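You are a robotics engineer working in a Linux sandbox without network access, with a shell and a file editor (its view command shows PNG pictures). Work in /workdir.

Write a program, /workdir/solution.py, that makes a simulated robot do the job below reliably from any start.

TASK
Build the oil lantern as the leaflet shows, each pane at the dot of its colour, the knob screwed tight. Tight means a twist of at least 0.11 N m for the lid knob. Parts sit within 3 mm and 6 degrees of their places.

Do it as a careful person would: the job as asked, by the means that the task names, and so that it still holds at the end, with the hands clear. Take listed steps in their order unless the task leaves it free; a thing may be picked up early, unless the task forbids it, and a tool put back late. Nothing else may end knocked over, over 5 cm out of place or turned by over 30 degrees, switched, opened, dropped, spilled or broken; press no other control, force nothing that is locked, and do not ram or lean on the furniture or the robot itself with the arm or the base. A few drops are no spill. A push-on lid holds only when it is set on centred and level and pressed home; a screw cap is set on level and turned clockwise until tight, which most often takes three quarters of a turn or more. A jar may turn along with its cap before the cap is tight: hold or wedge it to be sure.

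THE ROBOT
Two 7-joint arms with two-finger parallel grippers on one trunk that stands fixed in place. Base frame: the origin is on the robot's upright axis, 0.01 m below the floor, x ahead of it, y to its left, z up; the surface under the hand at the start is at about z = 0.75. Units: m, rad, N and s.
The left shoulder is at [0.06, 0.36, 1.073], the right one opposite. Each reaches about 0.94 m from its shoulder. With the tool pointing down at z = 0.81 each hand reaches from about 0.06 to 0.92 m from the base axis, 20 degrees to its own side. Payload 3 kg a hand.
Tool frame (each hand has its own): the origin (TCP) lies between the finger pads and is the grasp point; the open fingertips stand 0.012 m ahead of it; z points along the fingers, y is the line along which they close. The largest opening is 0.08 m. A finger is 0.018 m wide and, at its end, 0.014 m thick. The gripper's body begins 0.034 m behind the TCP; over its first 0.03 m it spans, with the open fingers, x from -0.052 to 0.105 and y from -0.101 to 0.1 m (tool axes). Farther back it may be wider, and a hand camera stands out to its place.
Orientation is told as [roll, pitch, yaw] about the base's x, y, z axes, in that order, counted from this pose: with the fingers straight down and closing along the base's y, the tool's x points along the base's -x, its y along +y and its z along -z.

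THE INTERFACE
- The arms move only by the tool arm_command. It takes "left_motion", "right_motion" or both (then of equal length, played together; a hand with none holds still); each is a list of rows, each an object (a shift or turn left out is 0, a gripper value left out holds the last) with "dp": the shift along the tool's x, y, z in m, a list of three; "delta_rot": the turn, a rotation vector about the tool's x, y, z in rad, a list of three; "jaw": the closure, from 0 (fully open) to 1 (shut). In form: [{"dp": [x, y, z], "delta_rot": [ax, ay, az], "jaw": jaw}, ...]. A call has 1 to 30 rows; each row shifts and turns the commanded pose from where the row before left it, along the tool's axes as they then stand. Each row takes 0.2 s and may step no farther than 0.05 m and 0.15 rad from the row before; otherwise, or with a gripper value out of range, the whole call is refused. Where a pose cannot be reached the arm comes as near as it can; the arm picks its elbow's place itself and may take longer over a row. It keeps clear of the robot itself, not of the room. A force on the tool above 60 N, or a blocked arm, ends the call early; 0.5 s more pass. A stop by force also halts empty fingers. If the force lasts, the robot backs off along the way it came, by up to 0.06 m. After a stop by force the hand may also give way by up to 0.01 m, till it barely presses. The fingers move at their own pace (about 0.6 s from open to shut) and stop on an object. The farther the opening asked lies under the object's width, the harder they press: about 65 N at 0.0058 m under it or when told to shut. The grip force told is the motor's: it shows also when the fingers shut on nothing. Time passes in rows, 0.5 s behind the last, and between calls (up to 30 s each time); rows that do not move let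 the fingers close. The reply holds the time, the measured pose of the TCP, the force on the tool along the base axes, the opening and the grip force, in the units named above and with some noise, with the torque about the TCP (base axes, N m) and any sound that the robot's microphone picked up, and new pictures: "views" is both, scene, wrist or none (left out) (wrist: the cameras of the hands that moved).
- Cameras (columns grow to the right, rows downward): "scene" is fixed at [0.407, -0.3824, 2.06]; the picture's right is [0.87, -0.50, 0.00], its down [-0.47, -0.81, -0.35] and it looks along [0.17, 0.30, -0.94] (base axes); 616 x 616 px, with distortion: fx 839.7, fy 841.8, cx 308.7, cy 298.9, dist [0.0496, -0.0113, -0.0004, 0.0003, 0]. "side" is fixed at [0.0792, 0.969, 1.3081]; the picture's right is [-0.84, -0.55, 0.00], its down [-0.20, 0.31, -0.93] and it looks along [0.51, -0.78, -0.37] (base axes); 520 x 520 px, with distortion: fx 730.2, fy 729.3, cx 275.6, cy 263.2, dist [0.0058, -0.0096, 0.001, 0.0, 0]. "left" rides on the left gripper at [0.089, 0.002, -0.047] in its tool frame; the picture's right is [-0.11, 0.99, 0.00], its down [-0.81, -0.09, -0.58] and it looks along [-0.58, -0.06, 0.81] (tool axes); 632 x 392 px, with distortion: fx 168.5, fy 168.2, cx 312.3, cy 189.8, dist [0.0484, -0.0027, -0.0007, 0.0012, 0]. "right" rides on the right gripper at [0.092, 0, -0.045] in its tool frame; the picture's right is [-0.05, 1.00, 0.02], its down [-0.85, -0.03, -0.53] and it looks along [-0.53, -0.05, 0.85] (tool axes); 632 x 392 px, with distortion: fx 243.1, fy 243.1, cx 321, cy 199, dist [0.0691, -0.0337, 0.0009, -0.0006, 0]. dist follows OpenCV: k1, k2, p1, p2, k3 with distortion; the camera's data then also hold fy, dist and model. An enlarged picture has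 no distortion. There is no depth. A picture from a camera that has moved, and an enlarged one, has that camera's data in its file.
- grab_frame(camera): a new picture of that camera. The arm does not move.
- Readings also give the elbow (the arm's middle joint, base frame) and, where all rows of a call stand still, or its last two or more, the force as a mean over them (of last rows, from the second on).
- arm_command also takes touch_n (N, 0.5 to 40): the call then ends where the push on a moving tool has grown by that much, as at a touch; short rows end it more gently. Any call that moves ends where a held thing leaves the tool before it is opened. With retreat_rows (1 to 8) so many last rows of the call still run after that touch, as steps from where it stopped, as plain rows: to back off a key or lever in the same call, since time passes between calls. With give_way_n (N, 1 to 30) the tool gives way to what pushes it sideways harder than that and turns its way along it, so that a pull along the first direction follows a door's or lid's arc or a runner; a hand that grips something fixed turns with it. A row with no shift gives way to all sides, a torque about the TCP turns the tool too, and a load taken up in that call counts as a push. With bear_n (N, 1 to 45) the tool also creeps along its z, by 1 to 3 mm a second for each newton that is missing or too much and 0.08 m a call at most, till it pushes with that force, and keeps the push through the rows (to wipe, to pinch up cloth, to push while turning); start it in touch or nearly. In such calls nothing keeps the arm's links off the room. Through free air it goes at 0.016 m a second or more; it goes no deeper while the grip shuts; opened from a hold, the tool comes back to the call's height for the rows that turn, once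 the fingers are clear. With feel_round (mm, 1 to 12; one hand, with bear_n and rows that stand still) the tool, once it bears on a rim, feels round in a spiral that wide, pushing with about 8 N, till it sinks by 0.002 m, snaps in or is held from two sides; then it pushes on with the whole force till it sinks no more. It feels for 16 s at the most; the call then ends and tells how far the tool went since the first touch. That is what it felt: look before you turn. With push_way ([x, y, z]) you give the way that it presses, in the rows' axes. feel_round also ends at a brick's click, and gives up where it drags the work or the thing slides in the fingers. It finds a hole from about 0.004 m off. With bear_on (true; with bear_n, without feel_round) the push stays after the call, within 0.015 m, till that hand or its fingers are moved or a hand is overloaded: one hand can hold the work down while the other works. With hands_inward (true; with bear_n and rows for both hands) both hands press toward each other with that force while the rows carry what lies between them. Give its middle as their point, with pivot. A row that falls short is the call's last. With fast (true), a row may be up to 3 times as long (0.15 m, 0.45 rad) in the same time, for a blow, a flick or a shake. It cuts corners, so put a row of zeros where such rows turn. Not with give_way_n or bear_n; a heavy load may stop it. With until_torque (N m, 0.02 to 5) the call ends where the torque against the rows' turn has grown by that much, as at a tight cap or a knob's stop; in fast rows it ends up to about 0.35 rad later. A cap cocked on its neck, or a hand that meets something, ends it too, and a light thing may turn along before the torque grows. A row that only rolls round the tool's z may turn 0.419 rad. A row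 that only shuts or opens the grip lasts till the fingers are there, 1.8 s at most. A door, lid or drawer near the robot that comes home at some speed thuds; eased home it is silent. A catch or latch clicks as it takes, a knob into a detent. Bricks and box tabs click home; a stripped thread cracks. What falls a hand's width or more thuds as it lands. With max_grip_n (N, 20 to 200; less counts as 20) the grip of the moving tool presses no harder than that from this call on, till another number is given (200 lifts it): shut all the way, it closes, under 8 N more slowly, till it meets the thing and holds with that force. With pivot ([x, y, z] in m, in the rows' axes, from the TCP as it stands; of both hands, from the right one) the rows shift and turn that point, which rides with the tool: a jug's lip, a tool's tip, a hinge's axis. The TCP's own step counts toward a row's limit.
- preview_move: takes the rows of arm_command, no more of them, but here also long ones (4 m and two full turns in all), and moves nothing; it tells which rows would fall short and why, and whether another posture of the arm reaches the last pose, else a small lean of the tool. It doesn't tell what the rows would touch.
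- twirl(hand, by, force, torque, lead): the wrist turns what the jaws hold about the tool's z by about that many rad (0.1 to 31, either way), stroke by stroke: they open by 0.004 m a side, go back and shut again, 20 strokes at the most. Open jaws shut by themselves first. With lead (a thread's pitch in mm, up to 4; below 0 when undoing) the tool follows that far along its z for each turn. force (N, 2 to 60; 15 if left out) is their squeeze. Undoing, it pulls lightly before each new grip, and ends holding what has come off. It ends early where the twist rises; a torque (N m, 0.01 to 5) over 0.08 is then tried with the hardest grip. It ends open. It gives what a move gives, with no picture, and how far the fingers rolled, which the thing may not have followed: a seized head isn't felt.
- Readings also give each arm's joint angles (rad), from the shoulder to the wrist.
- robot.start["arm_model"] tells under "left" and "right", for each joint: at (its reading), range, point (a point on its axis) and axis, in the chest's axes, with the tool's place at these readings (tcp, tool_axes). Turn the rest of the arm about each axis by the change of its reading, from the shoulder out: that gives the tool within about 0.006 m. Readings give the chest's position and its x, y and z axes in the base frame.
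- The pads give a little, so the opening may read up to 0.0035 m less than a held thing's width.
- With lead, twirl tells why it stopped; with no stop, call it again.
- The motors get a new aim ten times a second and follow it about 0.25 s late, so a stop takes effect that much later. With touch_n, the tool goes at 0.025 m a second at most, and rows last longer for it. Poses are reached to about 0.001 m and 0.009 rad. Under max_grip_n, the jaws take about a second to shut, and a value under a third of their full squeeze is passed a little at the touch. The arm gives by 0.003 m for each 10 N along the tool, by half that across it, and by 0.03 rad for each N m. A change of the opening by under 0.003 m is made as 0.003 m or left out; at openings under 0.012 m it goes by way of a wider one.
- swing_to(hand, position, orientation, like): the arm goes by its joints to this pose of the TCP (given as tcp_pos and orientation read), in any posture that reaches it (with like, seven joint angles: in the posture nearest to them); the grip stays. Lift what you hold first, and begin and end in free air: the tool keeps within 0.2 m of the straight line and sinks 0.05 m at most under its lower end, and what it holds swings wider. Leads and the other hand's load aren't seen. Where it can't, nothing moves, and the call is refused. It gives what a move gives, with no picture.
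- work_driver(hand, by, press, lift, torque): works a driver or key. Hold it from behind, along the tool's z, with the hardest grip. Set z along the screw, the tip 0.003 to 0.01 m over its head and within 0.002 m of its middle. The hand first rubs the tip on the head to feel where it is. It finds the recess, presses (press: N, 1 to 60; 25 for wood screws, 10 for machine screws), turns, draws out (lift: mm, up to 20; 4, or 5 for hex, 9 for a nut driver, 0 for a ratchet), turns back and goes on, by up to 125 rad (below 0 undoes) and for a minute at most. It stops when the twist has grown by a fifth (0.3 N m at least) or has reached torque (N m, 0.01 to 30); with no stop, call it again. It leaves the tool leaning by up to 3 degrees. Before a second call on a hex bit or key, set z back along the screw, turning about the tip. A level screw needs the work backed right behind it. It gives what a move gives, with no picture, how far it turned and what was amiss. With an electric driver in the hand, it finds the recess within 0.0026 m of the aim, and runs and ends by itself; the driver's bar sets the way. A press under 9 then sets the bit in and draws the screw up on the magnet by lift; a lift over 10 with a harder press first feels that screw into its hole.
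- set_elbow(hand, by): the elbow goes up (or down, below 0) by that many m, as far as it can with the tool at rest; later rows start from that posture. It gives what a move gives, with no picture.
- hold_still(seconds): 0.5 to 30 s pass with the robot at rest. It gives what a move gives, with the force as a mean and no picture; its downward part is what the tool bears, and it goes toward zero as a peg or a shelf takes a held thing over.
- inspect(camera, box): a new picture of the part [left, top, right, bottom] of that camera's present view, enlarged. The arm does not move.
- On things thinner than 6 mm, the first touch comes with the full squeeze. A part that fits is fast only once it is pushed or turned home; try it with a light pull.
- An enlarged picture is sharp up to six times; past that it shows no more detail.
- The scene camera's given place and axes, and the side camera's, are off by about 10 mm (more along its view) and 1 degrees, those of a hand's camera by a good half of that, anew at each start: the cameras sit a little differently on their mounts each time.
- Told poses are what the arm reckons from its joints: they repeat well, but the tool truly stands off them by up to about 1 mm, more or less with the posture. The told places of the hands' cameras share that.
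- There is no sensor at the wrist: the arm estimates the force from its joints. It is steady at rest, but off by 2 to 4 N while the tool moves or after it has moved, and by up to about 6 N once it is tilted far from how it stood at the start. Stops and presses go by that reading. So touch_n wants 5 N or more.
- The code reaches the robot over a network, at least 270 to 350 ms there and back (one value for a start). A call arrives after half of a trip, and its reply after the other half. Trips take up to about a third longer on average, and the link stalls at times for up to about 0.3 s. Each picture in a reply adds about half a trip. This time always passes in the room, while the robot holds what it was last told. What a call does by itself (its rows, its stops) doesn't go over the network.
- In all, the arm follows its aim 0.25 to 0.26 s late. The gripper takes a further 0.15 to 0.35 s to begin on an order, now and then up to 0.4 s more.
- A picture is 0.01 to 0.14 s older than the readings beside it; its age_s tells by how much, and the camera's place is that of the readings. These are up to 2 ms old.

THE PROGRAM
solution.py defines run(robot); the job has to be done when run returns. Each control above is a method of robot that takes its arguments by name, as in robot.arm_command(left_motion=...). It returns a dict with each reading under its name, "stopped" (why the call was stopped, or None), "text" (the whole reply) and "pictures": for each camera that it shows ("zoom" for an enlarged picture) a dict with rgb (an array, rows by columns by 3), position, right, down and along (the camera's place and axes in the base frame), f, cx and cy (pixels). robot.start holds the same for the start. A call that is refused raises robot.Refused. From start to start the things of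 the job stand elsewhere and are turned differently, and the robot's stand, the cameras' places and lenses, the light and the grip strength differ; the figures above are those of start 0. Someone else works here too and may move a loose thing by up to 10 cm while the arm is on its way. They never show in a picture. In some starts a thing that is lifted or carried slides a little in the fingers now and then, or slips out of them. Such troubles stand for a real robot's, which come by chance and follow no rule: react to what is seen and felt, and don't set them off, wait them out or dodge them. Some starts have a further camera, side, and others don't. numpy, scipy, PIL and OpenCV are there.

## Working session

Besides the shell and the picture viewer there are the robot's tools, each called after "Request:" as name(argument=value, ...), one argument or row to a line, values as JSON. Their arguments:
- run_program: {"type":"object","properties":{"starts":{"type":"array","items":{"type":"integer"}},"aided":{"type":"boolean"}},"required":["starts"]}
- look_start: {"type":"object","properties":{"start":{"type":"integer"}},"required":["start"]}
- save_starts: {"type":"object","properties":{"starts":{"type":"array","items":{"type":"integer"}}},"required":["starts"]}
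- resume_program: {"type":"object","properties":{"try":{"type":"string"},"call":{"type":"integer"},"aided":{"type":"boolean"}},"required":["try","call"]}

Start 0 reads:
time_s: 0.0
left_tcp_pos: [0.6191, 0.3234, 1.0571]
left_orientation: [0.0, 0.002, 0.0]
left_ft_force: [0.0, 0.0, 0.0]
left_wrist_torque: [0.0, 0.0, 0.0]
left_width: 0.0799
left_grasp_force: 0.0
left_joint angles: [0.086, 0.052, -0.021, 2.042, 0.0, 1.049, 0.065]
left_elbow: [0.159, 0.3529, 1.3838]
right_tcp_pos: [0.542, -0.2259, 0.9924]
right_orientation: [0.0, 0.0, 0.0]
right_ft_force: [0.0, 0.0, 0.0]
right_wrist_torque: [0.0, 0.0, 0.0]
right_width: 0.0799
right_grasp_force: 0.1
right_joint angles: [0.194, -0.04, 0.077, 2.334, 0.003, 0.846, 0.269]
right_elbow: [0.1271, -0.34, 1.392]
chest position: [-0.0002, 0.0001, 1.073]
chest axes: [[1.0, -0.0002, 0.0], [0.0002, 1.0, 0.0], [0.0, 0.0, 1.0]]
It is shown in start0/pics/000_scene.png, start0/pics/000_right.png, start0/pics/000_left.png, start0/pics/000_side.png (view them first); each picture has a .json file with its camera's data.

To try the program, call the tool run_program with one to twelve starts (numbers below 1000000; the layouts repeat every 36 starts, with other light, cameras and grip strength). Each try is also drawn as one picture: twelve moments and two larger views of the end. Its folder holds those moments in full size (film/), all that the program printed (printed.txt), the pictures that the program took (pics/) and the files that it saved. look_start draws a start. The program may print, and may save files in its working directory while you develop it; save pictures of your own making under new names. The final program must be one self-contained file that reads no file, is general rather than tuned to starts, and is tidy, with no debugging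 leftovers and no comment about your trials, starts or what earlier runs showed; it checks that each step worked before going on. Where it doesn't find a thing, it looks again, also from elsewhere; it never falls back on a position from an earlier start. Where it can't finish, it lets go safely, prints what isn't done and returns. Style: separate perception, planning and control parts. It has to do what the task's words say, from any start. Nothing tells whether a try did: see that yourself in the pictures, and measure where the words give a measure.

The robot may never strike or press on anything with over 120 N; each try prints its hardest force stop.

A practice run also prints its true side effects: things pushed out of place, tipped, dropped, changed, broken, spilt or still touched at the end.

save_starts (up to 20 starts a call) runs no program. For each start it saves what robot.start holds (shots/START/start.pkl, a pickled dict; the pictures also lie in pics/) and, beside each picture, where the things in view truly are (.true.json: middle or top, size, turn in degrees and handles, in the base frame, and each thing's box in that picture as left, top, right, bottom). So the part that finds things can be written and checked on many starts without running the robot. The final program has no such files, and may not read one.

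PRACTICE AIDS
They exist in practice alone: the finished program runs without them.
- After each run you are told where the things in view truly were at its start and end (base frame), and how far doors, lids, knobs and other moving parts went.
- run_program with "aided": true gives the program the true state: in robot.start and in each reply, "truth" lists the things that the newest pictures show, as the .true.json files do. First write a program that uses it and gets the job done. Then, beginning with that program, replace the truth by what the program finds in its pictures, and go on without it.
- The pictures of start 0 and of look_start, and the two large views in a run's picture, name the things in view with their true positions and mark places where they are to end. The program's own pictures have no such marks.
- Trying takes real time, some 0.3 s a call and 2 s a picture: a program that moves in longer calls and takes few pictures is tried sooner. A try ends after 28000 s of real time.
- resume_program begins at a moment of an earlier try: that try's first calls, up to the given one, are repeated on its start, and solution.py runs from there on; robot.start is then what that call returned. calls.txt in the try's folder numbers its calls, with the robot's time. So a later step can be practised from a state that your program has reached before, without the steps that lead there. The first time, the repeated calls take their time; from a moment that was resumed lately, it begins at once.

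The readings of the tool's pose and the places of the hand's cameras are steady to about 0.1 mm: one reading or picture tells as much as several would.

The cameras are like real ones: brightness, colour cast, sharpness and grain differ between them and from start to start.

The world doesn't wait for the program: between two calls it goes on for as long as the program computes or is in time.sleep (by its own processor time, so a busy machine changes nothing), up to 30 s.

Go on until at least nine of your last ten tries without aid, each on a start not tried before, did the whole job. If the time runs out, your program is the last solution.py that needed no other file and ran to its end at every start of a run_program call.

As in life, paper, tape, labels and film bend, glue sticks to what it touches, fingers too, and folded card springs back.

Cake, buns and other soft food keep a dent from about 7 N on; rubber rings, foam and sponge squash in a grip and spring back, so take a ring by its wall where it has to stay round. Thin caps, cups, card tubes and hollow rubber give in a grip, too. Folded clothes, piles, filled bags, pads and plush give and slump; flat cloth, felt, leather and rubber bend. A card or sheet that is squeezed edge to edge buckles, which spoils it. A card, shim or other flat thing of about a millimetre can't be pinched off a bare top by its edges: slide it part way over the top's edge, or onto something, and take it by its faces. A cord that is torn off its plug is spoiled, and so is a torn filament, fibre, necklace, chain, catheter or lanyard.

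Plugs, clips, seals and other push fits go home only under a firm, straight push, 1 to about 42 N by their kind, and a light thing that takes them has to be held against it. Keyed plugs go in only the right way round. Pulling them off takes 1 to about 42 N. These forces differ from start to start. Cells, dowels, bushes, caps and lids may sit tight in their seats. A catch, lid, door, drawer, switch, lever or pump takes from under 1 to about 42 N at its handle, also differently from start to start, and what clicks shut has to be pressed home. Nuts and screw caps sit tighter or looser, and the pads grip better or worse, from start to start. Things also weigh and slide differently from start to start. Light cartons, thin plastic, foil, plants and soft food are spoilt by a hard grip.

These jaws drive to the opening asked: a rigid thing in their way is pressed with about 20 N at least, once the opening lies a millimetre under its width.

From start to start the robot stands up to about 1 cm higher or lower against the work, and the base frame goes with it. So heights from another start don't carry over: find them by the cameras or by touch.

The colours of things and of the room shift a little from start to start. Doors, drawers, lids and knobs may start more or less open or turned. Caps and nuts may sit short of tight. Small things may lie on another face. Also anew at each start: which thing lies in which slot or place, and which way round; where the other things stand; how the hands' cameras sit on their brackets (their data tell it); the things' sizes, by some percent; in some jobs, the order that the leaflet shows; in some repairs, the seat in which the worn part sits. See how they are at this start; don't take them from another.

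```bash
cd /workdir; ls -laR . | head -50; for f in start0/pics/*.json; do echo $f; cat $f; echo; done; nproc; free -g; python3 -V
```

```text
.:
total 16
drwxr-xr-x  4 agent agent 4096 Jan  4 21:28 .
drwxr-xr-x 22 root  root  4096 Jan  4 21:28 ..
drwxr-xr-x  2 agent agent 4096 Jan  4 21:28 pics
drwxr-xr-x  3 agent agent 4096 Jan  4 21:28 start0

./pics:
total 8
drwxr-xr-x 2 agent agent 4096 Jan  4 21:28 .
drwxr-xr-x 4 agent agent 4096 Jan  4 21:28 ..

./start0:
total 12
drwxr-xr-x 3 agent agent 4096 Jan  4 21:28 .
drwxr-xr-x 4 agent agent 4096 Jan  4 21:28 ..
drwxr-xr-x 2 agent agent 4096 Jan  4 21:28 pics

./start0/pics:
total 1832
drwxr-xr-x 2 agent agent   4096 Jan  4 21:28 .
drwxr-xr-x 3 agent agent   4096 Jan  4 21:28 ..
-rw-r--r-- 1 agent agent    278 Jan  1  1970 000_left.json
-rw-r--r-- 1 agent agent 401823 Jan  1  1970 000_left.png
-rw-r--r-- 1 agent agent    280 Jan  1  1970 000_right.json
-rw-r--r-- 1 agent agent 342669 Jan  1  1970 000_right.png
-rw-r--r-- 1 agent agent    275 Jan  1  1970 000_scene.json
-rw-r--r-- 1 agent agent 676486 Jan  1  1970 000_scene.png
-rw-r--r-- 1 agent agent    270 Jan  1  1970 000_side.json
-rw-r--r-- 1 agent agent 421462 Jan  1  1970 000_side.png
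start0/pics/000_left.json
{"position": [0.5305, 0.3265, 1.1032], "right": [0.1098, 0.994, -0.0009], "down": [0.8084, -0.0888, 0.5819], "along": [0.5783, -0.0646, -0.8133], "f": 168.5, "cx": 312.3, "cy": 189.8, "fy": 168.2, "dist": [0.0484, -0.0027, -0.0007, 0.0012, 0], "model": "radial", "age_s": 0.039}
start0/pics/000_right.json
{"position": [0.4485, -0.2257, 1.0364], "right": [0.0489, 0.9986, -0.0232], "down": [0.8475, -0.0291, 0.5299], "along": [0.5285, -0.0455, -0.8478], "f": 243.1, "cx": 321.0, "cy": 199.0, "fy": 243.1, "dist": [0.0691, -0.0337, 0.0009, -0.0006, 0], "model": "radial", "age_s": 0.031}
start0/pics/000_scene.json
{"position": [0.407, -0.3824, 2.06], "right": [0.8656, -0.5007, 0.0], "down": [-0.4694, -0.8115, -0.3479], "along": [0.1742, 0.3012, -0.9375], "f": 839.7, "cx": 308.7, "cy": 298.9, "fy": 841.8, "dist": [0.0496, -0.0113, -0.0004, 0.0003, 0], "model": "radial", "age_s": 0.037}
start0/pics/000_side.json
{"position": [0.0792, 0.969, 1.3081], "right": [-0.838, -0.5457, 0.0], "down": [-0.2041, 0.3134, -0.9274], "along": [0.5061, -0.7771, -0.374], "f": 730.2, "cx": 275.6, "cy": 263.2, "fy": 729.3, "dist": [0.0058, -0.0096, 0.001, 0.0, 0], "model": "radial", "age_s": 0.051}
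2
               total        used        free      shared  buff/cache   available
Mem:               3           0           3           0           0           3
Swap:              0           0           0
Python 3.13.15
```

View /workdir/start0/pics/000_scene.png

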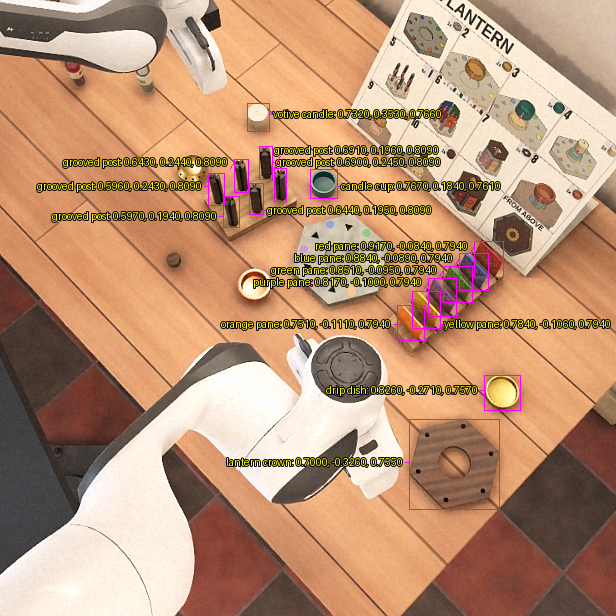

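View /workdir/start0/pics/000_right.png

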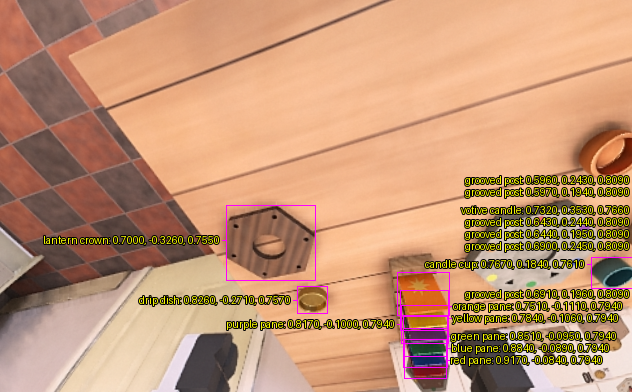

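View /workdir/start0/pics/000_left.png

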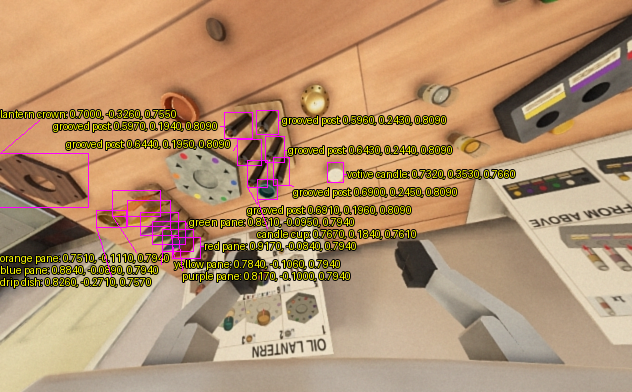

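View /workdir/start0/pics/000_side.png

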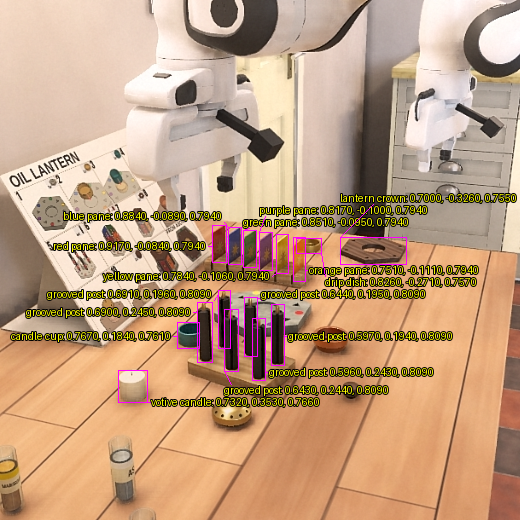

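Request:
save_starts(
  starts=[0,1,2,3,4,5,6,7,8,9,10,11,12,13,14,15,16,17,18,19],
)

```text
shots/0: start.pkl, pics/000_scene.true.json, pics/000_right.true.json, pics/000_left.true.json, pics/000_side.true.json
shots/1: start.pkl, pics/000_scene.true.json, pics/000_right.true.json, pics/000_left.true.json, pics/000_side.true.json
shots/2: start.pkl, pics/000_scene.true.json, pics/000_right.true.json, pics/000_left.true.json, pics/000_side.true.json
shots/3: start.pkl, pics/000_scene.true.json, pics/000_right.true.json, pics/000_left.true.json, pics/000_side.true.json
shots/4: start.pkl, pics/000_scene.true.json, pics/000_right.true.json, pics/000_left.true.json, pics/000_side.true.json
shots/5: start.pkl, pics/000_scene.true.json, pics/000_right.true.json, pics/000_left.true.json, pics/000_side.true.json
shots/6: start.pkl, pics/000_scene.true.json, pics/000_right.true.json, pics/000_left.true.json, pics/000_side.true.json
shots/7: start.pkl, pics/000_scene.true.json, pics/000_right.true.json, pics/000_left.true.json, pics/000_side.true.json
shots/8: start.pkl, pics/000_scene.true.json, pics/000_right.true.json, pics/000_left.true.json, pics/000_side.true.json
shots/9: start.pkl, pics/000_scene.true.json, pics/000_right.true.json, pics/000_left.true.json, pics/000_side.true.json
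shots/10: start.pkl, pics/000_scene.true.json, pics/000_right.true.json, pics/000_left.true.json, pics/000_side.true.json
shots/11: start.pkl, pics/000_scene.true.json, pics/000_right.true.json, pics/000_left.true.json, pics/000_side.true.json
shots/12: start.pkl, pics/000_scene.true.json, pics/000_right.true.json, pics/000_left.true.json, pics/000_side.true.json
shots/13: start.pkl, pics/000_scene.true.json, pics/000_right.true.json, pics/000_left.true.json, pics/000_side.true.json
shots/14: start.pkl, pics/000_scene.true.json, pics/000_right.true.json, pics/000_left.true.json, pics/000_side.true.json
shots/15: start.pkl, pics/000_scene.true.json, pics/000_right.true.json, pics/000_left.true.json, pics/000_side.true.json
shots/16: start.pkl, pics/000_scene.true.json, pics/000_right.true.json, pics/000_left.true.json, pics/000_side.true.json
shots/17: start.pkl, pics/000_scene.true.json, pics/000_right.true.json, pics/000_left.true.json, pics/000_side.true.json
shots/18: start.pkl, pics/000_scene.true.json, pics/000_right.true.json, pics/000_left.true.json, pics/000_side.true.json
shots/19: start.pkl, pics/000_scene.true.json, pics/000_right.true.json, pics/000_left.true.json, pics/000_side.true.json
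```

```bash
cd /workdir; ls -la shots/0 shots/0/pics; cat shots/0/pics/000_scene.true.json; echo; python3 -c "
import pickle
d=pickle.load(open('shots/0/start.pkl','rb'))
for k,v in d.items():
    if k=='pictures':
        for c,p in v.items(): print(c,{a:(b.shape if a=='rgb' else b) for a,b in p.items()})
    else: print(k,repr(v))
"
```

```text
shots/0:
total 3376
drwxr-xr-x  3 agent agent    4096 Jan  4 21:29 .
drwxr-xr-x 22 agent agent    4096 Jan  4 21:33 ..
drwxr-xr-x  2 agent agent    4096 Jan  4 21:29 pics
-rw-r--r--  1 agent agent 3441502 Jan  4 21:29 start.pkl

shots/0/pics:
total 1812
drwxr-xr-x 2 agent agent   4096 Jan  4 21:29 .
drwxr-xr-x 3 agent agent   4096 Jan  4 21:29 ..
-rw-r--r-- 1 agent agent    278 Jan  1  1970 000_left.json
-rw-r--r-- 1 agent agent 386942 Jan  1  1970 000_left.png
-rw-r--r-- 1 agent agent   2782 Jan  1  1970 000_left.true.json
-rw-r--r-- 1 agent agent    280 Jan  1  1970 000_right.json
-rw-r--r-- 1 agent agent 326823 Jan  1  1970 000_right.png
-rw-r--r-- 1 agent agent   2784 Jan  1  1970 000_right.true.json
-rw-r--r-- 1 agent agent    275 Jan  1  1970 000_scene.json
-rw-r--r-- 1 agent agent 683349 Jan  1  1970 000_scene.png
-rw-r--r-- 1 agent agent   2784 Jan  1  1970 000_scene.true.json
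-rw-r--r-- 1 agent agent    270 Jan  1  1970 000_side.json
-rw-r--r-- 1 agent agent 410180 Jan  1  1970 000_side.png
-rw-r--r-- 1 agent agent   2784 Jan  1  1970 000_side.true.json
{"time_s": 0.0, "things": [{"name": "grooved post", "centre": [0.596, 0.243, 0.809], "size": [0.018, 0.018, 0.105], "yaw": 159.0, "tilt": 0, "foot_top_z": [0.757, 0.862], "box": [208, 173, 224, 205]}, {"name": "grooved post", "centre": [0.597, 0.194, 0.809], "size": [0.018, 0.018, 0.105], "yaw": -118.0, "tilt": 0, "foot_top_z": [0.757, 0.862], "box": [223, 196, 239, 227]}, {"name": "grooved post", "centre": [0.643, 0.244, 0.809], "size": [0.018, 0.018, 0.105], "yaw": 6.0, "tilt": 0, "foot_top_z": [0.757, 0.862], "box": [234, 159, 248, 192]}, {"name": "grooved post", "centre": [0.644, 0.195, 0.809], "size": [0.018, 0.018, 0.105], "yaw": -63.0, "tilt": 0, "foot_top_z": [0.757, 0.862], "box": [249, 183, 263, 214]}, {"name": "grooved post", "centre": [0.69, 0.245, 0.809], "size": [0.018, 0.018, 0.105], "yaw": -175.0, "tilt": 0, "foot_top_z": [0.757, 0.862], "box": [259, 146, 272, 179]}, {"name": "grooved post", "centre": [0.691, 0.196, 0.809], "size": [0.018, 0.018, 0.105], "yaw": -135.0, "tilt": 0, "foot_top_z": [0.757, 0.862], "box": [274, 168, 286, 201]}, {"name": "red pane", "centre": [0.917, -0.084, 0.794], "size": [0.05, 0.003, 0.077], "yaw": -81.0, "tilt": 0, "foot_top_z": [0.755, 0.832], "box": [474, 241, 503, 277]}, {"name": "orange pane", "centre": [0.751, -0.111, 0.794], "size": [0.05, 0.003, 0.077], "yaw": 99.0, "tilt": 0, "foot_top_z": [0.755, 0.832], "box": [397, 305, 424, 340]}, {"name": "yellow pane", "centre": [0.784, -0.106, 0.794], "size": [0.05, 0.003, 0.077], "yaw": 99.0, "tilt": 0, "foot_top_z": [0.755, 0.832], "box": [412, 291, 440, 328]}, {"name": "green pane", "centre": [0.851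, -0.095, 0.794], "size": [0.05, 0.003, 0.077], "yaw": 99.0, "tilt": 0, "foot_top_z": [0.755, 0.832], "box": [443, 266, 472, 302]}, {"name": "blue pane", "centre": [0.884, -0.089, 0.794], "size": [0.05, 0.003, 0.077], "yaw": 99.0, "tilt": 0, "foot_top_z": [0.755, 0.832], "box": [459, 253, 488, 290]}, {"name": "purple pane", "centre": [0.817, -0.1, 0.794], "size": [0.05, 0.003, 0.077], "yaw": -81.0, "tilt": 0, "foot_top_z": [0.755, 0.832], "box": [428, 278, 456, 316]}, {"name": "drip dish", "centre": [0.826, -0.271, 0.757], "size": [0.052, 0.052, 0.015], "yaw": -64.0, "tilt": 0, "foot_top_z": [0.75, 0.765], "box": [484, 375, 520, 410]}, {"name": "candle cup", "centre": [0.767, 0.184, 0.761], "size": [0.044, 0.044, 0.022], "yaw": 99.0, "tilt": 0, "foot_top_z": [0.75, 0.772], "box": [310, 169, 337, 198]}, {"name": "votive candle", "centre": [0.732, 0.353, 0.766], "size": [0.036, 0.036, 0.033], "yaw": -106.0, "tilt": 0, "foot_top_z": [0.75, 0.782], "box": [247, 103, 269, 131]}, {"name": "lantern crown", "centre": [0.7, -0.326, 0.755], "size": [0.143, 0.124, 0.01], "yaw": -17.0, "tilt": 0, "foot_top_z": [0.75, 0.76], "box": [409, 419, 499, 509]}]}
stopped None
text 'time_s: 0.0\nleft_tcp_pos: [0.6191, 0.3234, 1.0571]\nleft_orientation: [0.0, 0.002, 0.0]\nleft_ft_force: [0.0, 0.0, 0.0]\nleft_wrist_torque: [0.0, 0.0, 0.0]\nleft_width: 0.0799\nleft_grasp_force: 0.0\nleft_joint angles: [0.086, 0.052, -0.021, 2.042, 0.0, 1.049, 0.065]\nleft_elbow: [0.159, 0.3529, 1.3838]\nright_tcp_pos: [0.542, -0.2259, 0.9924]\nright_orientation: [0.0, 0.0, 0.0]\nright_ft_force: [0.0, 0.0, 0.0]\nright_wrist_torque: [0.0, 0.0, 0.0]\nright_width: 0.0799\nright_grasp_force: 0.1\nright_joint angles: [0.194, -0.04, 0.077, 2.334, 0.003, 0.846, 0.269]\nright_elbow: [0.1271, -0.34, 1.392]\nchest position: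 [-0.0002, 0.0001, 1.073]\nchest axes: [[1.0, -0.0002, 0.0], [0.0002, 1.0, 0.0], [0.0, 0.0, 1.0]]'
time_s 0.0
left_tcp_pos [0.6191, 0.3234, 1.0571]
left_orientation [0.0, 0.002, 0.0]
left_ft_force [0.0, 0.0, 0.0]
left_wrist_torque [0.0, 0.0, 0.0]
left_width 0.0799
left_grasp_force 0.0
left_joint angles [0.086, 0.052, -0.021, 2.042, 0.0, 1.049, 0.065]
left_elbow [0.159, 0.3529, 1.3838]
right_tcp_pos [0.542, -0.2259, 0.9924]
right_orientation [0.0, 0.0, 0.0]
right_ft_force [0.0, 0.0, 0.0]
right_wrist_torque [0.0, 0.0, 0.0]
right_width 0.0799
right_grasp_force 0.1
right_joint angles [0.194, -0.04, 0.077, 2.334, 0.003, 0.846, 0.269]
right_elbow [0.1271, -0.34, 1.392]
chest position [-0.0002, 0.0001, 1.073]
chest axes [[1.0, -0.0002, 0.0], [0.0002, 1.0, 0.0], [0.0, 0.0, 1.0]]
scene {'position': array([ 0.407 , -0.3824,  2.06  ]), 'right': array([ 0.8656, -0.5007,  0.    ]), 'down': array([-0.4694, -0.8115, -0.3479]), 'along': array([ 0.1742,  0.3012, -0.9375]), 'f': 839.7, 'cx': 308.7, 'cy': 298.9, 'fy': 841.8, 'dist': array([ 0.0496, -0.0113, -0.0004,  0.0003,  0.    ]), 'model': 'radial', 'age_s': 0.037, 'rgb': (616, 616, 3)}
right {'position': array([ 0.4485, -0.2257,  1.0364]), 'right': array([ 0.0489,  0.9986, -0.0232]), 'down': array([ 0.8475, -0.0291,  0.5299]), 'along': array([ 0.5285, -0.0455, -0.8478]), 'f': 243.1, 'cx': 321.0, 'cy': 199.0, 'fy': 243.1, 'dist': array([ 0.0691, -0.0337,  0.0009, -0.0006,  0.    ]), 'model': 'radial', 'age_s': 0.031, 'rgb': (392, 632, 3)}
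left {'position': array([0.5305, 0.3265, 1.1032]), 'right': array([ 1.098e-01,  9.940e-01, -9.000e-04]), 'down': array([ 0.8084, -0.0888,  0.5819]), 'along': array([ 0.5783, -0.0646, -0.8133]), 'f': 168.5, 'cx': 312.3, 'cy': 189.8, 'fy': 168.2, 'dist': array([ 0.0484, -0.0027, -0.0007,  0.0012,  0.    ]), 'model': 'radial', 'age_s': 0.039, 'rgb': (392, 632, 3)}
side {'position': array([0.0792, 0.969 , 1.3081]), 'right': array([-0.838 , -0.5457,  0.    ]), 'down': array([-0.2041,  0.3134, -0.9274]), 'along': array([ 0.5061, -0.7771, -0.374 ]), 'f': 730.2, 'cx': 275.6, 'cy': 263.2, 'fy': 729.3, 'dist': array([ 0.0058, -0.0096,  0.001 ,  0.    ,  0.    ]), 'model': 'radial', 'age_s': 0.051, 'rgb': (520, 520, 3)}
arm_model {'left': {'at': [0.08622, 0.05166, -0.02164, 2.04151, 0.0007, 1.04982, 0.06458], 'range': [[-2.86234, 2.86234], [-1.72788, 1.72788], [-2.86234, 2.86234], [0.10472, 3.03687], [-2.86234, 2.86234], [-0.57596, 3.12414], [-3.64774, 2.07694]], 'point': [[0.06, 0.36, 0.0], [0.06, 0.36, 0.0], [0.0762, 0.3586, 0.3156], [0.1585, 0.3533, 0.3113], [0.5316, 0.3292, 0.1913], [0.5316, 0.3292, 0.1913], [0.6193, 0.3236, 0.0842]], 'axis': [[0.0, 0.0, -1.0], [0.0862, 0.9963, 0.0], [-0.0514, 0.0044, -0.9987], [0.0647, 0.9979, 0.0011], [-0.8649, 0.0555, 0.4988], [0.0643, 0.9979, 0.0005], [0.0012, -0.0005, 1.0]], 'slides': [False, False, False, False, False, False, False], 'tcp': [0.6192, 0.3237, -0.0158], 'tool_axes': [[-1.0, -0.0002, 0.0012], [-0.0002, 1.0, 0.0005], [-0.0012, 0.0005, -1.0]]}, 'right': {'at': [0.1946, -0.03927, 0.07697, 2.33403, 0.00367, 0.84666, 0.26896], 'range': [[-2.86234, 2.86234], [-1.72788, 1.72788], [-2.86234, 2.86234], [0.10472, 3.03687], [-2.86234, 2.86234], [-0.57596, 3.12414], [-3.64774, 2.07694]], 'point': [[0.06, -0.36, 0.0], [0.06, -0.36, 0.0],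 [0.0478, -0.3624, 0.3158], [0.1272, -0.3403, 0.319], [0.4572, -0.249, 0.1264], [0.4572, -0.249, 0.1264], [0.542, -0.2257, 0.0194]], 'axis': [[0.0, 0.0, 1.0], [-0.1934, 0.9811, 0.0], [-0.0386, -0.0076, 0.9992], [-0.2682, 0.9634, -0.003], [0.7222, 0.199, -0.6624], [-0.2659, 0.964, -0.0003], [0.0002, -0.0002, -1.0]], 'slides': [False, False, False, False, False, False, False], 'tcp': [0.542, -0.2257, -0.0806], 'tool_axes': [[-1.0, -0.0001, -0.0002], [-0.0001, 1.0, -0.0002], [0.0002, -0.0002, -1.0]]}}
```

View /workdir/shots/0/pics/000_scene.png

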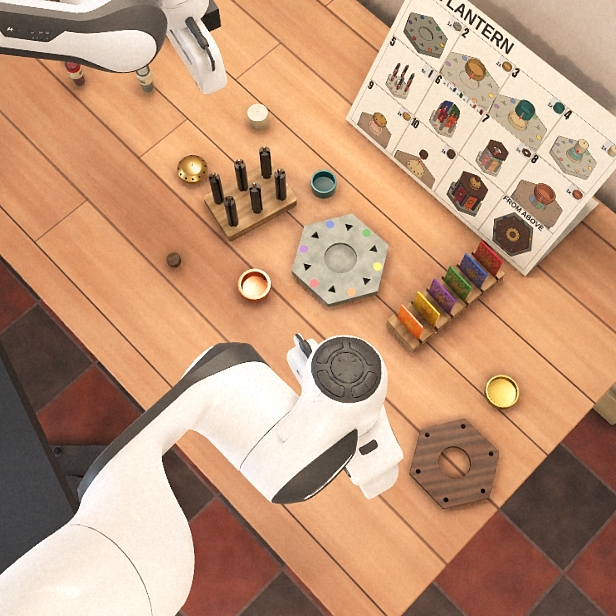

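```bash
cd /workdir; mkdir -p dev view; cat > dev/mont.py <<'E'
import sys,cv2,numpy as np
def mont(files,out,cols=3,scale=1.0,labels=None):
    ims=[cv2.imread(f) if isinstance(f,str) else f for f in files]
    h=max(i.shape[0] for i in ims);w=max(i.shape[1] for i in ims)
    rows=(len(ims)+cols-1)//cols
    M=np.zeros((rows*h,cols*w,3),np.uint8)
    for k,i in enumerate(ims):
        i=i.copy()
        l=labels[k] if labels else (files[k][-40:] if isinstance(files[k],str) else str(k))
        cv2.putText(i,l,(3,14),0,0.5,(0,0,0),3);cv2.putText(i,l,(3,14),0,0.5,(0,255,255),1)
        M[k//cols*h:k//cols*h+i.shape[0],k%cols*w:k%cols*w+i.shape[1]]=i
    if scale!=1: M=cv2.resize(M,None,fx=scale,fy=scale,interpolation=cv2.INTER_AREA if scale<1 else cv2.INTER_CUBIC)
    cv2.imwrite(out,M)
if __name__=='__main__':
    mont(sys.argv[4:],sys.argv[1],int(sys.argv[2]),float(sys.argv[3]))
E
python3 dev/mont.py view/m1.png 3 1 shots/{1,2,3,4,5,6,7,8,9}/pics/000_scene.png
python3 dev/mont.py view/m2.png 3 1 shots/{10,11,12,13,14,15,16,17,18}/pics/000_scene.png
python3 - <<'E'
import pickle,json,numpy as np
for s in range(20):
    d=pickle.load(open(f'shots/{s}/start.pkl','rb'))
    print(s,d['left_tcp_pos'],d['right_tcp_pos'],d['chest position'])
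    for c,p in d['pictures'].items(): print('   ',c,p['rgb'].shape,p['f'],p['position'],p['along'])
E
```

```text
0 [0.6191, 0.3234, 1.0571] [0.542, -0.2259, 0.9924] [-0.0002, 0.0001, 1.073]
    scene (616, 616, 3) 839.7 [ 0.407  -0.3824  2.06  ] [ 0.1742  0.3012 -0.9375]
    right (392, 632, 3) 243.1 [ 0.4485 -0.2257  1.0364] [ 0.5285 -0.0455 -0.8478]
    left (392, 632, 3) 168.5 [0.5305 0.3265 1.1032] [ 0.5783 -0.0646 -0.8133]
    side (520, 520, 3) 730.2 [0.0792 0.969  1.3081] [ 0.5061 -0.7771 -0.374 ]
1 [0.4035, 0.3211, 0.9993] [0.4786, -0.0755, 1.0446] [-0.0001, 0.0001, 1.073]
    scene (616, 616, 3) 552.8 [ 0.6806 -0.1488  1.7843] [-0.1344  0.1739 -0.9756]
    right (392, 632, 3) 168.7 [ 0.3878 -0.0787  1.091 ] [ 0.616   0.0101 -0.7876]
    left (392, 632, 3) 214.0 [0.311  0.3153 1.0412] [ 0.4919 -0.0371 -0.8699]
    side (520, 520, 3) 632.0 [0.086  0.7872 1.1132] [ 0.4633 -0.8168 -0.3439]
2 [0.5354, 0.2185, 1.0405] [0.4853, -0.2163, 1.0675] [0.0002, -0.0002, 1.0731]
    scene (616, 616, 3) 569.6 [ 0.7196 -0.1896  1.787 ] [-0.1471  0.1716 -0.9741]
    right (392, 632, 3) 234.9 [ 0.3949 -0.2127  1.1135] [ 0.599   0.0493 -0.7992]
    left (392, 632, 3) 167.3 [0.4446 0.2213 1.0849] [ 0.6157  0.0204 -0.7878]
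    side (520, 520, 3) 547.3 [ 0.3097 -0.8172  1.2371] [ 0.3177  0.809  -0.4945]
3 [0.5294, 0.2874, 1.0218] [0.626, -0.1618, 1.0385] [0.0001, 0.0001, 1.0729]
    scene (616, 616, 3) 625.9 [0.8402 0.1635 1.7565] [-0.2174 -0.1284 -0.9676]
    right (392, 632, 3) 194.9 [ 0.5341 -0.1646  1.0841] [ 0.582   0.0152 -0.8131]
    left (392, 632, 3) 177.6 [0.4377 0.2839 1.0639] [ 0.5129 -0.0124 -0.8584]
    side (520, 520, 3) 576.0 [0.3442 0.7686 1.1668] [ 0.3911 -0.8389 -0.3785]
4 [0.5018, 0.2344, 1.0559] [0.5915, -0.2331, 0.9938] [-0.0, -0.0, 1.073]
    scene (616, 616, 3) 553.2 [0.4525 0.0169 1.7869] [ 0.1713  0.0107 -0.9852]
    right (392, 632, 3) 196.4 [ 0.501  -0.2349  1.0343] [ 0.4942  0.063  -0.8671]
    left (392, 632, 3) 178.5 [0.4136 0.2364 1.0984] [ 0.5708 -0.0149 -0.8209]
    side (520, 520, 3) 452.5 [0.1816 0.7228 1.0795] [ 0.49   -0.8375 -0.242 ]
5 [0.6474, 0.25, 1.067] [0.5233, -0.2674, 0.9851] [0.0001, -0.0, 1.0731]
    scene (616, 616, 3) 563.7 [ 0.3821 -0.238   1.7184] [ 0.2758  0.2559 -0.9265]
    right (392, 632, 3) 160.0 [ 0.4311 -0.2624  1.027 ] [ 0.509  -0.002  -0.8607]
    left (392, 632, 3) 194.0 [0.5611 0.257  1.1077] [ 0.5548  0.0228 -0.8317]
    side (520, 520, 3) 537.0 [0.3197 0.7426 1.256 ] [ 0.3766 -0.7945 -0.4763]
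6 [0.4971, 0.2235, 1.0941] [0.4902, -0.2498, 1.0439] [-0.0001, 0.0001, 1.073]
    scene (616, 616, 3) 679.1 [0.6251 0.1511 1.769 ] [ 3.000e-04 -2.604e-01 -9.655e-01]
    right (392, 632, 3) 181.3 [ 0.3969 -0.251   1.0905] [ 0.5287 -0.0226 -0.8485]
    left (392, 632, 3) 174.5 [0.4083 0.2193 1.1369] [ 0.5484 -0.041  -0.8353]
    side (520, 520, 3) 715.8 [-0.0526 -1.5144  1.5309] [ 0.4098  0.8142 -0.4113]
7 [0.629, 0.1311, 1.0327] [0.4108, -0.3523, 1.0172] [0.0002, 0.0001, 1.0731]
    scene (616, 616, 3) 658.1 [ 0.415  -0.1146  1.8216] [ 0.1621 -0.0741 -0.984 ]
    right (392, 632, 3) 182.4 [ 0.3223 -0.3474  1.0634] [ 0.5892  0.0636 -0.8055]
    left (392, 632, 3) 164.6 [0.5452 0.1269 1.0762] [ 0.6252 -0.0153 -0.7803]
    side (520, 520, 3) 508.4 [0.4146 0.6358 1.1404] [ 0.1718 -0.9376 -0.3023]
8 [0.5047, 0.4092, 1.0415] [0.5061, -0.1273, 1.012] [-0.0, 0.0, 1.073]
    scene (616, 616, 3) 567.9 [ 0.4351 -0.2438  1.7469] [ 0.0816  0.3226 -0.943 ]
    right (392, 632, 3) 198.8 [ 0.4124 -0.1327  1.0551] [ 0.5193 -0.065  -0.8521]
    left (392, 632, 3) 181.9 [0.4108 0.4055 1.0852] [ 0.5002  0.0148 -0.8658]
    side (520, 520, 3) 504.4 [ 0.3502 -0.7685  1.0823] [ 0.2352  0.93   -0.2824]
9 [0.5723, 0.0349, 1.048] [0.452, -0.3666, 0.9863] [-0.0, 0.0, 1.0731]
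    scene (616, 616, 3) 527.8 [ 0.3598 -0.347   1.786 ] [ 0.2448  0.2354 -0.9406]
    right (392, 632, 3) 199.4 [ 0.3682 -0.3633  1.0284] [ 0.5449  0.0401 -0.8375]
    left (392, 632, 3) 217.4 [0.4803 0.0377 1.0948] [ 0.5367 -0.0439 -0.8426]
    side (520, 520, 3) 516.3 [0.2771 0.7154 1.2668] [ 0.3336 -0.8293 -0.4484]
10 [0.522, 0.341, 1.0665] [0.4995, -0.1327, 1.0354] [0.0001, -0.0, 1.073]
    scene (616, 616, 3) 596.8 [ 0.5286 -0.2027  1.7857] [ 0.0061  0.2731 -0.962 ]
    right (392, 632, 3) 167.5 [ 0.4104 -0.1387  1.0783] [ 0.5723  0.0384 -0.8192]
    left (392, 632, 3) 194.2 [0.4337 0.3364 1.1117] [ 0.5884  0.032  -0.808 ]
    side (520, 520, 3) 562.5 [ 0.3922 -0.8159  1.16  ] [ 0.1946  0.911  -0.3636]
11 [0.4344, 0.2864, 1.0261] [0.5601, -0.1054, 1.0427] [-0.0001, 0.0, 1.0729]
    scene (616, 616, 3) 856.5 [0.3729 0.2617 2.1205] [ 0.2444 -0.1356 -0.9601]
    right (392, 632, 3) 197.6 [ 0.4712 -0.1011  1.0845] [ 0.6221 -0.0273 -0.7825]
    left (392, 632, 3) 157.0 [0.3495 0.2906 1.0664] [ 0.5289  0.0093 -0.8486]
    side (520, 520, 3) 615.5 [0.2392 0.8036 1.1573] [ 0.4995 -0.7964 -0.341 ]
12 [0.6649, 0.1756, 1.0806] [0.5976, -0.2641, 1.0683] [-0.0001, -0.0, 1.0731]
    scene (616, 616, 3) 672.8 [ 0.7167 -0.0502  1.826 ] [-0.0751 -0.0231 -0.9969]
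    right (392, 632, 3) 185.7 [ 0.5101 -0.2651  1.1132] [ 0.5675  0.0244 -0.8229]
    left (392, 632, 3) 225.4 [0.5796 0.1755 1.1266] [ 0.5947  0.0196 -0.8037]
    side (520, 520, 3) 498.7 [0.1971 0.6384 1.2855] [ 0.5143 -0.7171 -0.4704]
13 [0.5054, 0.1521, 1.0052] [0.5379, -0.3282, 1.0593] [0.0001, 0.0, 1.0731]
    scene (616, 616, 3) 585.2 [0.7548 0.0835 1.8155] [-0.1455 -0.1622 -0.976 ]
    right (392, 632, 3) 191.4 [ 0.452  -0.3338  1.105 ] [ 0.6069 -0.0663 -0.7921]
    left (392, 632, 3) 170.8 [0.4137 0.1529 1.0465] [ 0.4913  0.0101 -0.871 ]
    side (520, 520, 3) 708.7 [ 0.0213 -1.1078  1.2094] [ 0.5073  0.8077 -0.3005]
14 [0.6012, 0.2585, 0.9882] [0.5392, -0.3198, 1.0489] [-0.0, 0.0002, 1.073]
    scene (616, 616, 3) 615.7 [0.7112 0.0189 1.7858] [-0.1201 -0.1574 -0.9802]
    right (392, 632, 3) 147.9 [ 0.4483 -0.3237  1.0941] [ 0.5316  0.0108 -0.8469]
    left (392, 632, 3) 194.8 [0.51   0.2637 1.0294] [ 0.6025  0.0661 -0.7954]
    side (520, 520, 3) 708.7 [ 0.1224 -1.2201  1.3555] [ 0.3905  0.8237 -0.4111]
15 [0.5368, 0.4348, 0.9904] [0.6592, -0.0409, 0.9949] [-0.0002, 0.0001, 1.073]
    scene (616, 616, 3) 580.7 [ 0.7121 -0.094   1.8212] [-0.0543  0.1314 -0.9898]
    right (392, 632, 3) 224.1 [ 0.5675 -0.0379  1.0394] [ 0.6289  0.0041 -0.7775]
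    left (392, 632, 3) 242.9 [0.4497 0.436  1.0308] [ 0.5217 -0.0391 -0.8523]
    side (520, 520, 3) 715.8 [ 0.4405 -1.1329  1.2964] [ 0.1675  0.9176 -0.3605]
16 [0.4959, 0.2189, 1.0273] [0.5656, -0.246, 1.0733] [0.0, -0.0002, 1.0731]
    scene (616, 616, 3) 743.5 [0.4518 0.2449 1.769 ] [ 0.1959 -0.2815 -0.9394]
    right (392, 632, 3) 145.4 [ 0.4758 -0.2431  1.1166] [ 0.561   0.0448 -0.8266]
    left (392, 632, 3) 191.0 [0.4067 0.2183 1.0685] [ 0.5508  0.0115 -0.8346]
    side (520, 520, 3) 568.9 [0.6278 0.7864 1.2852] [ 0.0598 -0.8522 -0.5197]
17 [0.5284, 0.2796, 1.0382] [0.4051, -0.5989, 0.9835] [0.0001, 0.0, 1.073]
    scene (616, 616, 3) 765.6 [ 0.3671 -0.2694  1.873 ] [ 0.2659  0.2802 -0.9224]
    right (392, 632, 3) 176.0 [ 0.3117 -0.5925  1.0261] [ 0.584   0.0535 -0.81  ]
    left (392, 632, 3) 253.1 [0.4377 0.2795 1.0793] [ 0.5819 -0.0072 -0.8132]
    side (520, 520, 3) 613.5 [0.1568 0.7659 1.1547] [ 0.568  -0.7454 -0.3488]
18 [0.6129, 0.2268, 0.9754] [0.5196, -0.2569, 0.9713] [0.0001, -0.0001, 1.0729]
    scene (616, 616, 3) 524.9 [ 0.348  -0.2635  1.7647] [ 0.2719  0.1812 -0.9451]
    right (392, 632, 3) 236.3 [ 0.4336 -0.2589  1.0126] [ 0.5287 -0.0223 -0.8485]
    left (392, 632, 3) 192.7 [0.5226 0.2261 1.0174] [ 0.615   0.0042 -0.7885]
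    side (520, 520, 3) 509.2 [ 0.1688 -0.7897  1.229 ] [ 0.4952  0.7271 -0.4754]
19 [0.4609, 0.3139, 1.0825] [0.6453, -0.1586, 1.0336] [-0.0, -0.0001, 1.073]
    scene (616, 616, 3) 710.1 [0.4756 0.3028 1.7597] [ 0.1699 -0.2541 -0.9521]
    right (392, 632, 3) 181.1 [ 0.5545 -0.164   1.0769] [ 5.731e-01  2.000e-04 -8.195e-01]
    left (392, 632, 3) 247.2 [0.3775 0.3153 1.1248] [ 0.5456  0.0589 -0.8359]
    side (520, 520, 3) 543.6 [ 0.424  -0.8194  1.2177] [ 0.21    0.8812 -0.4235]
```

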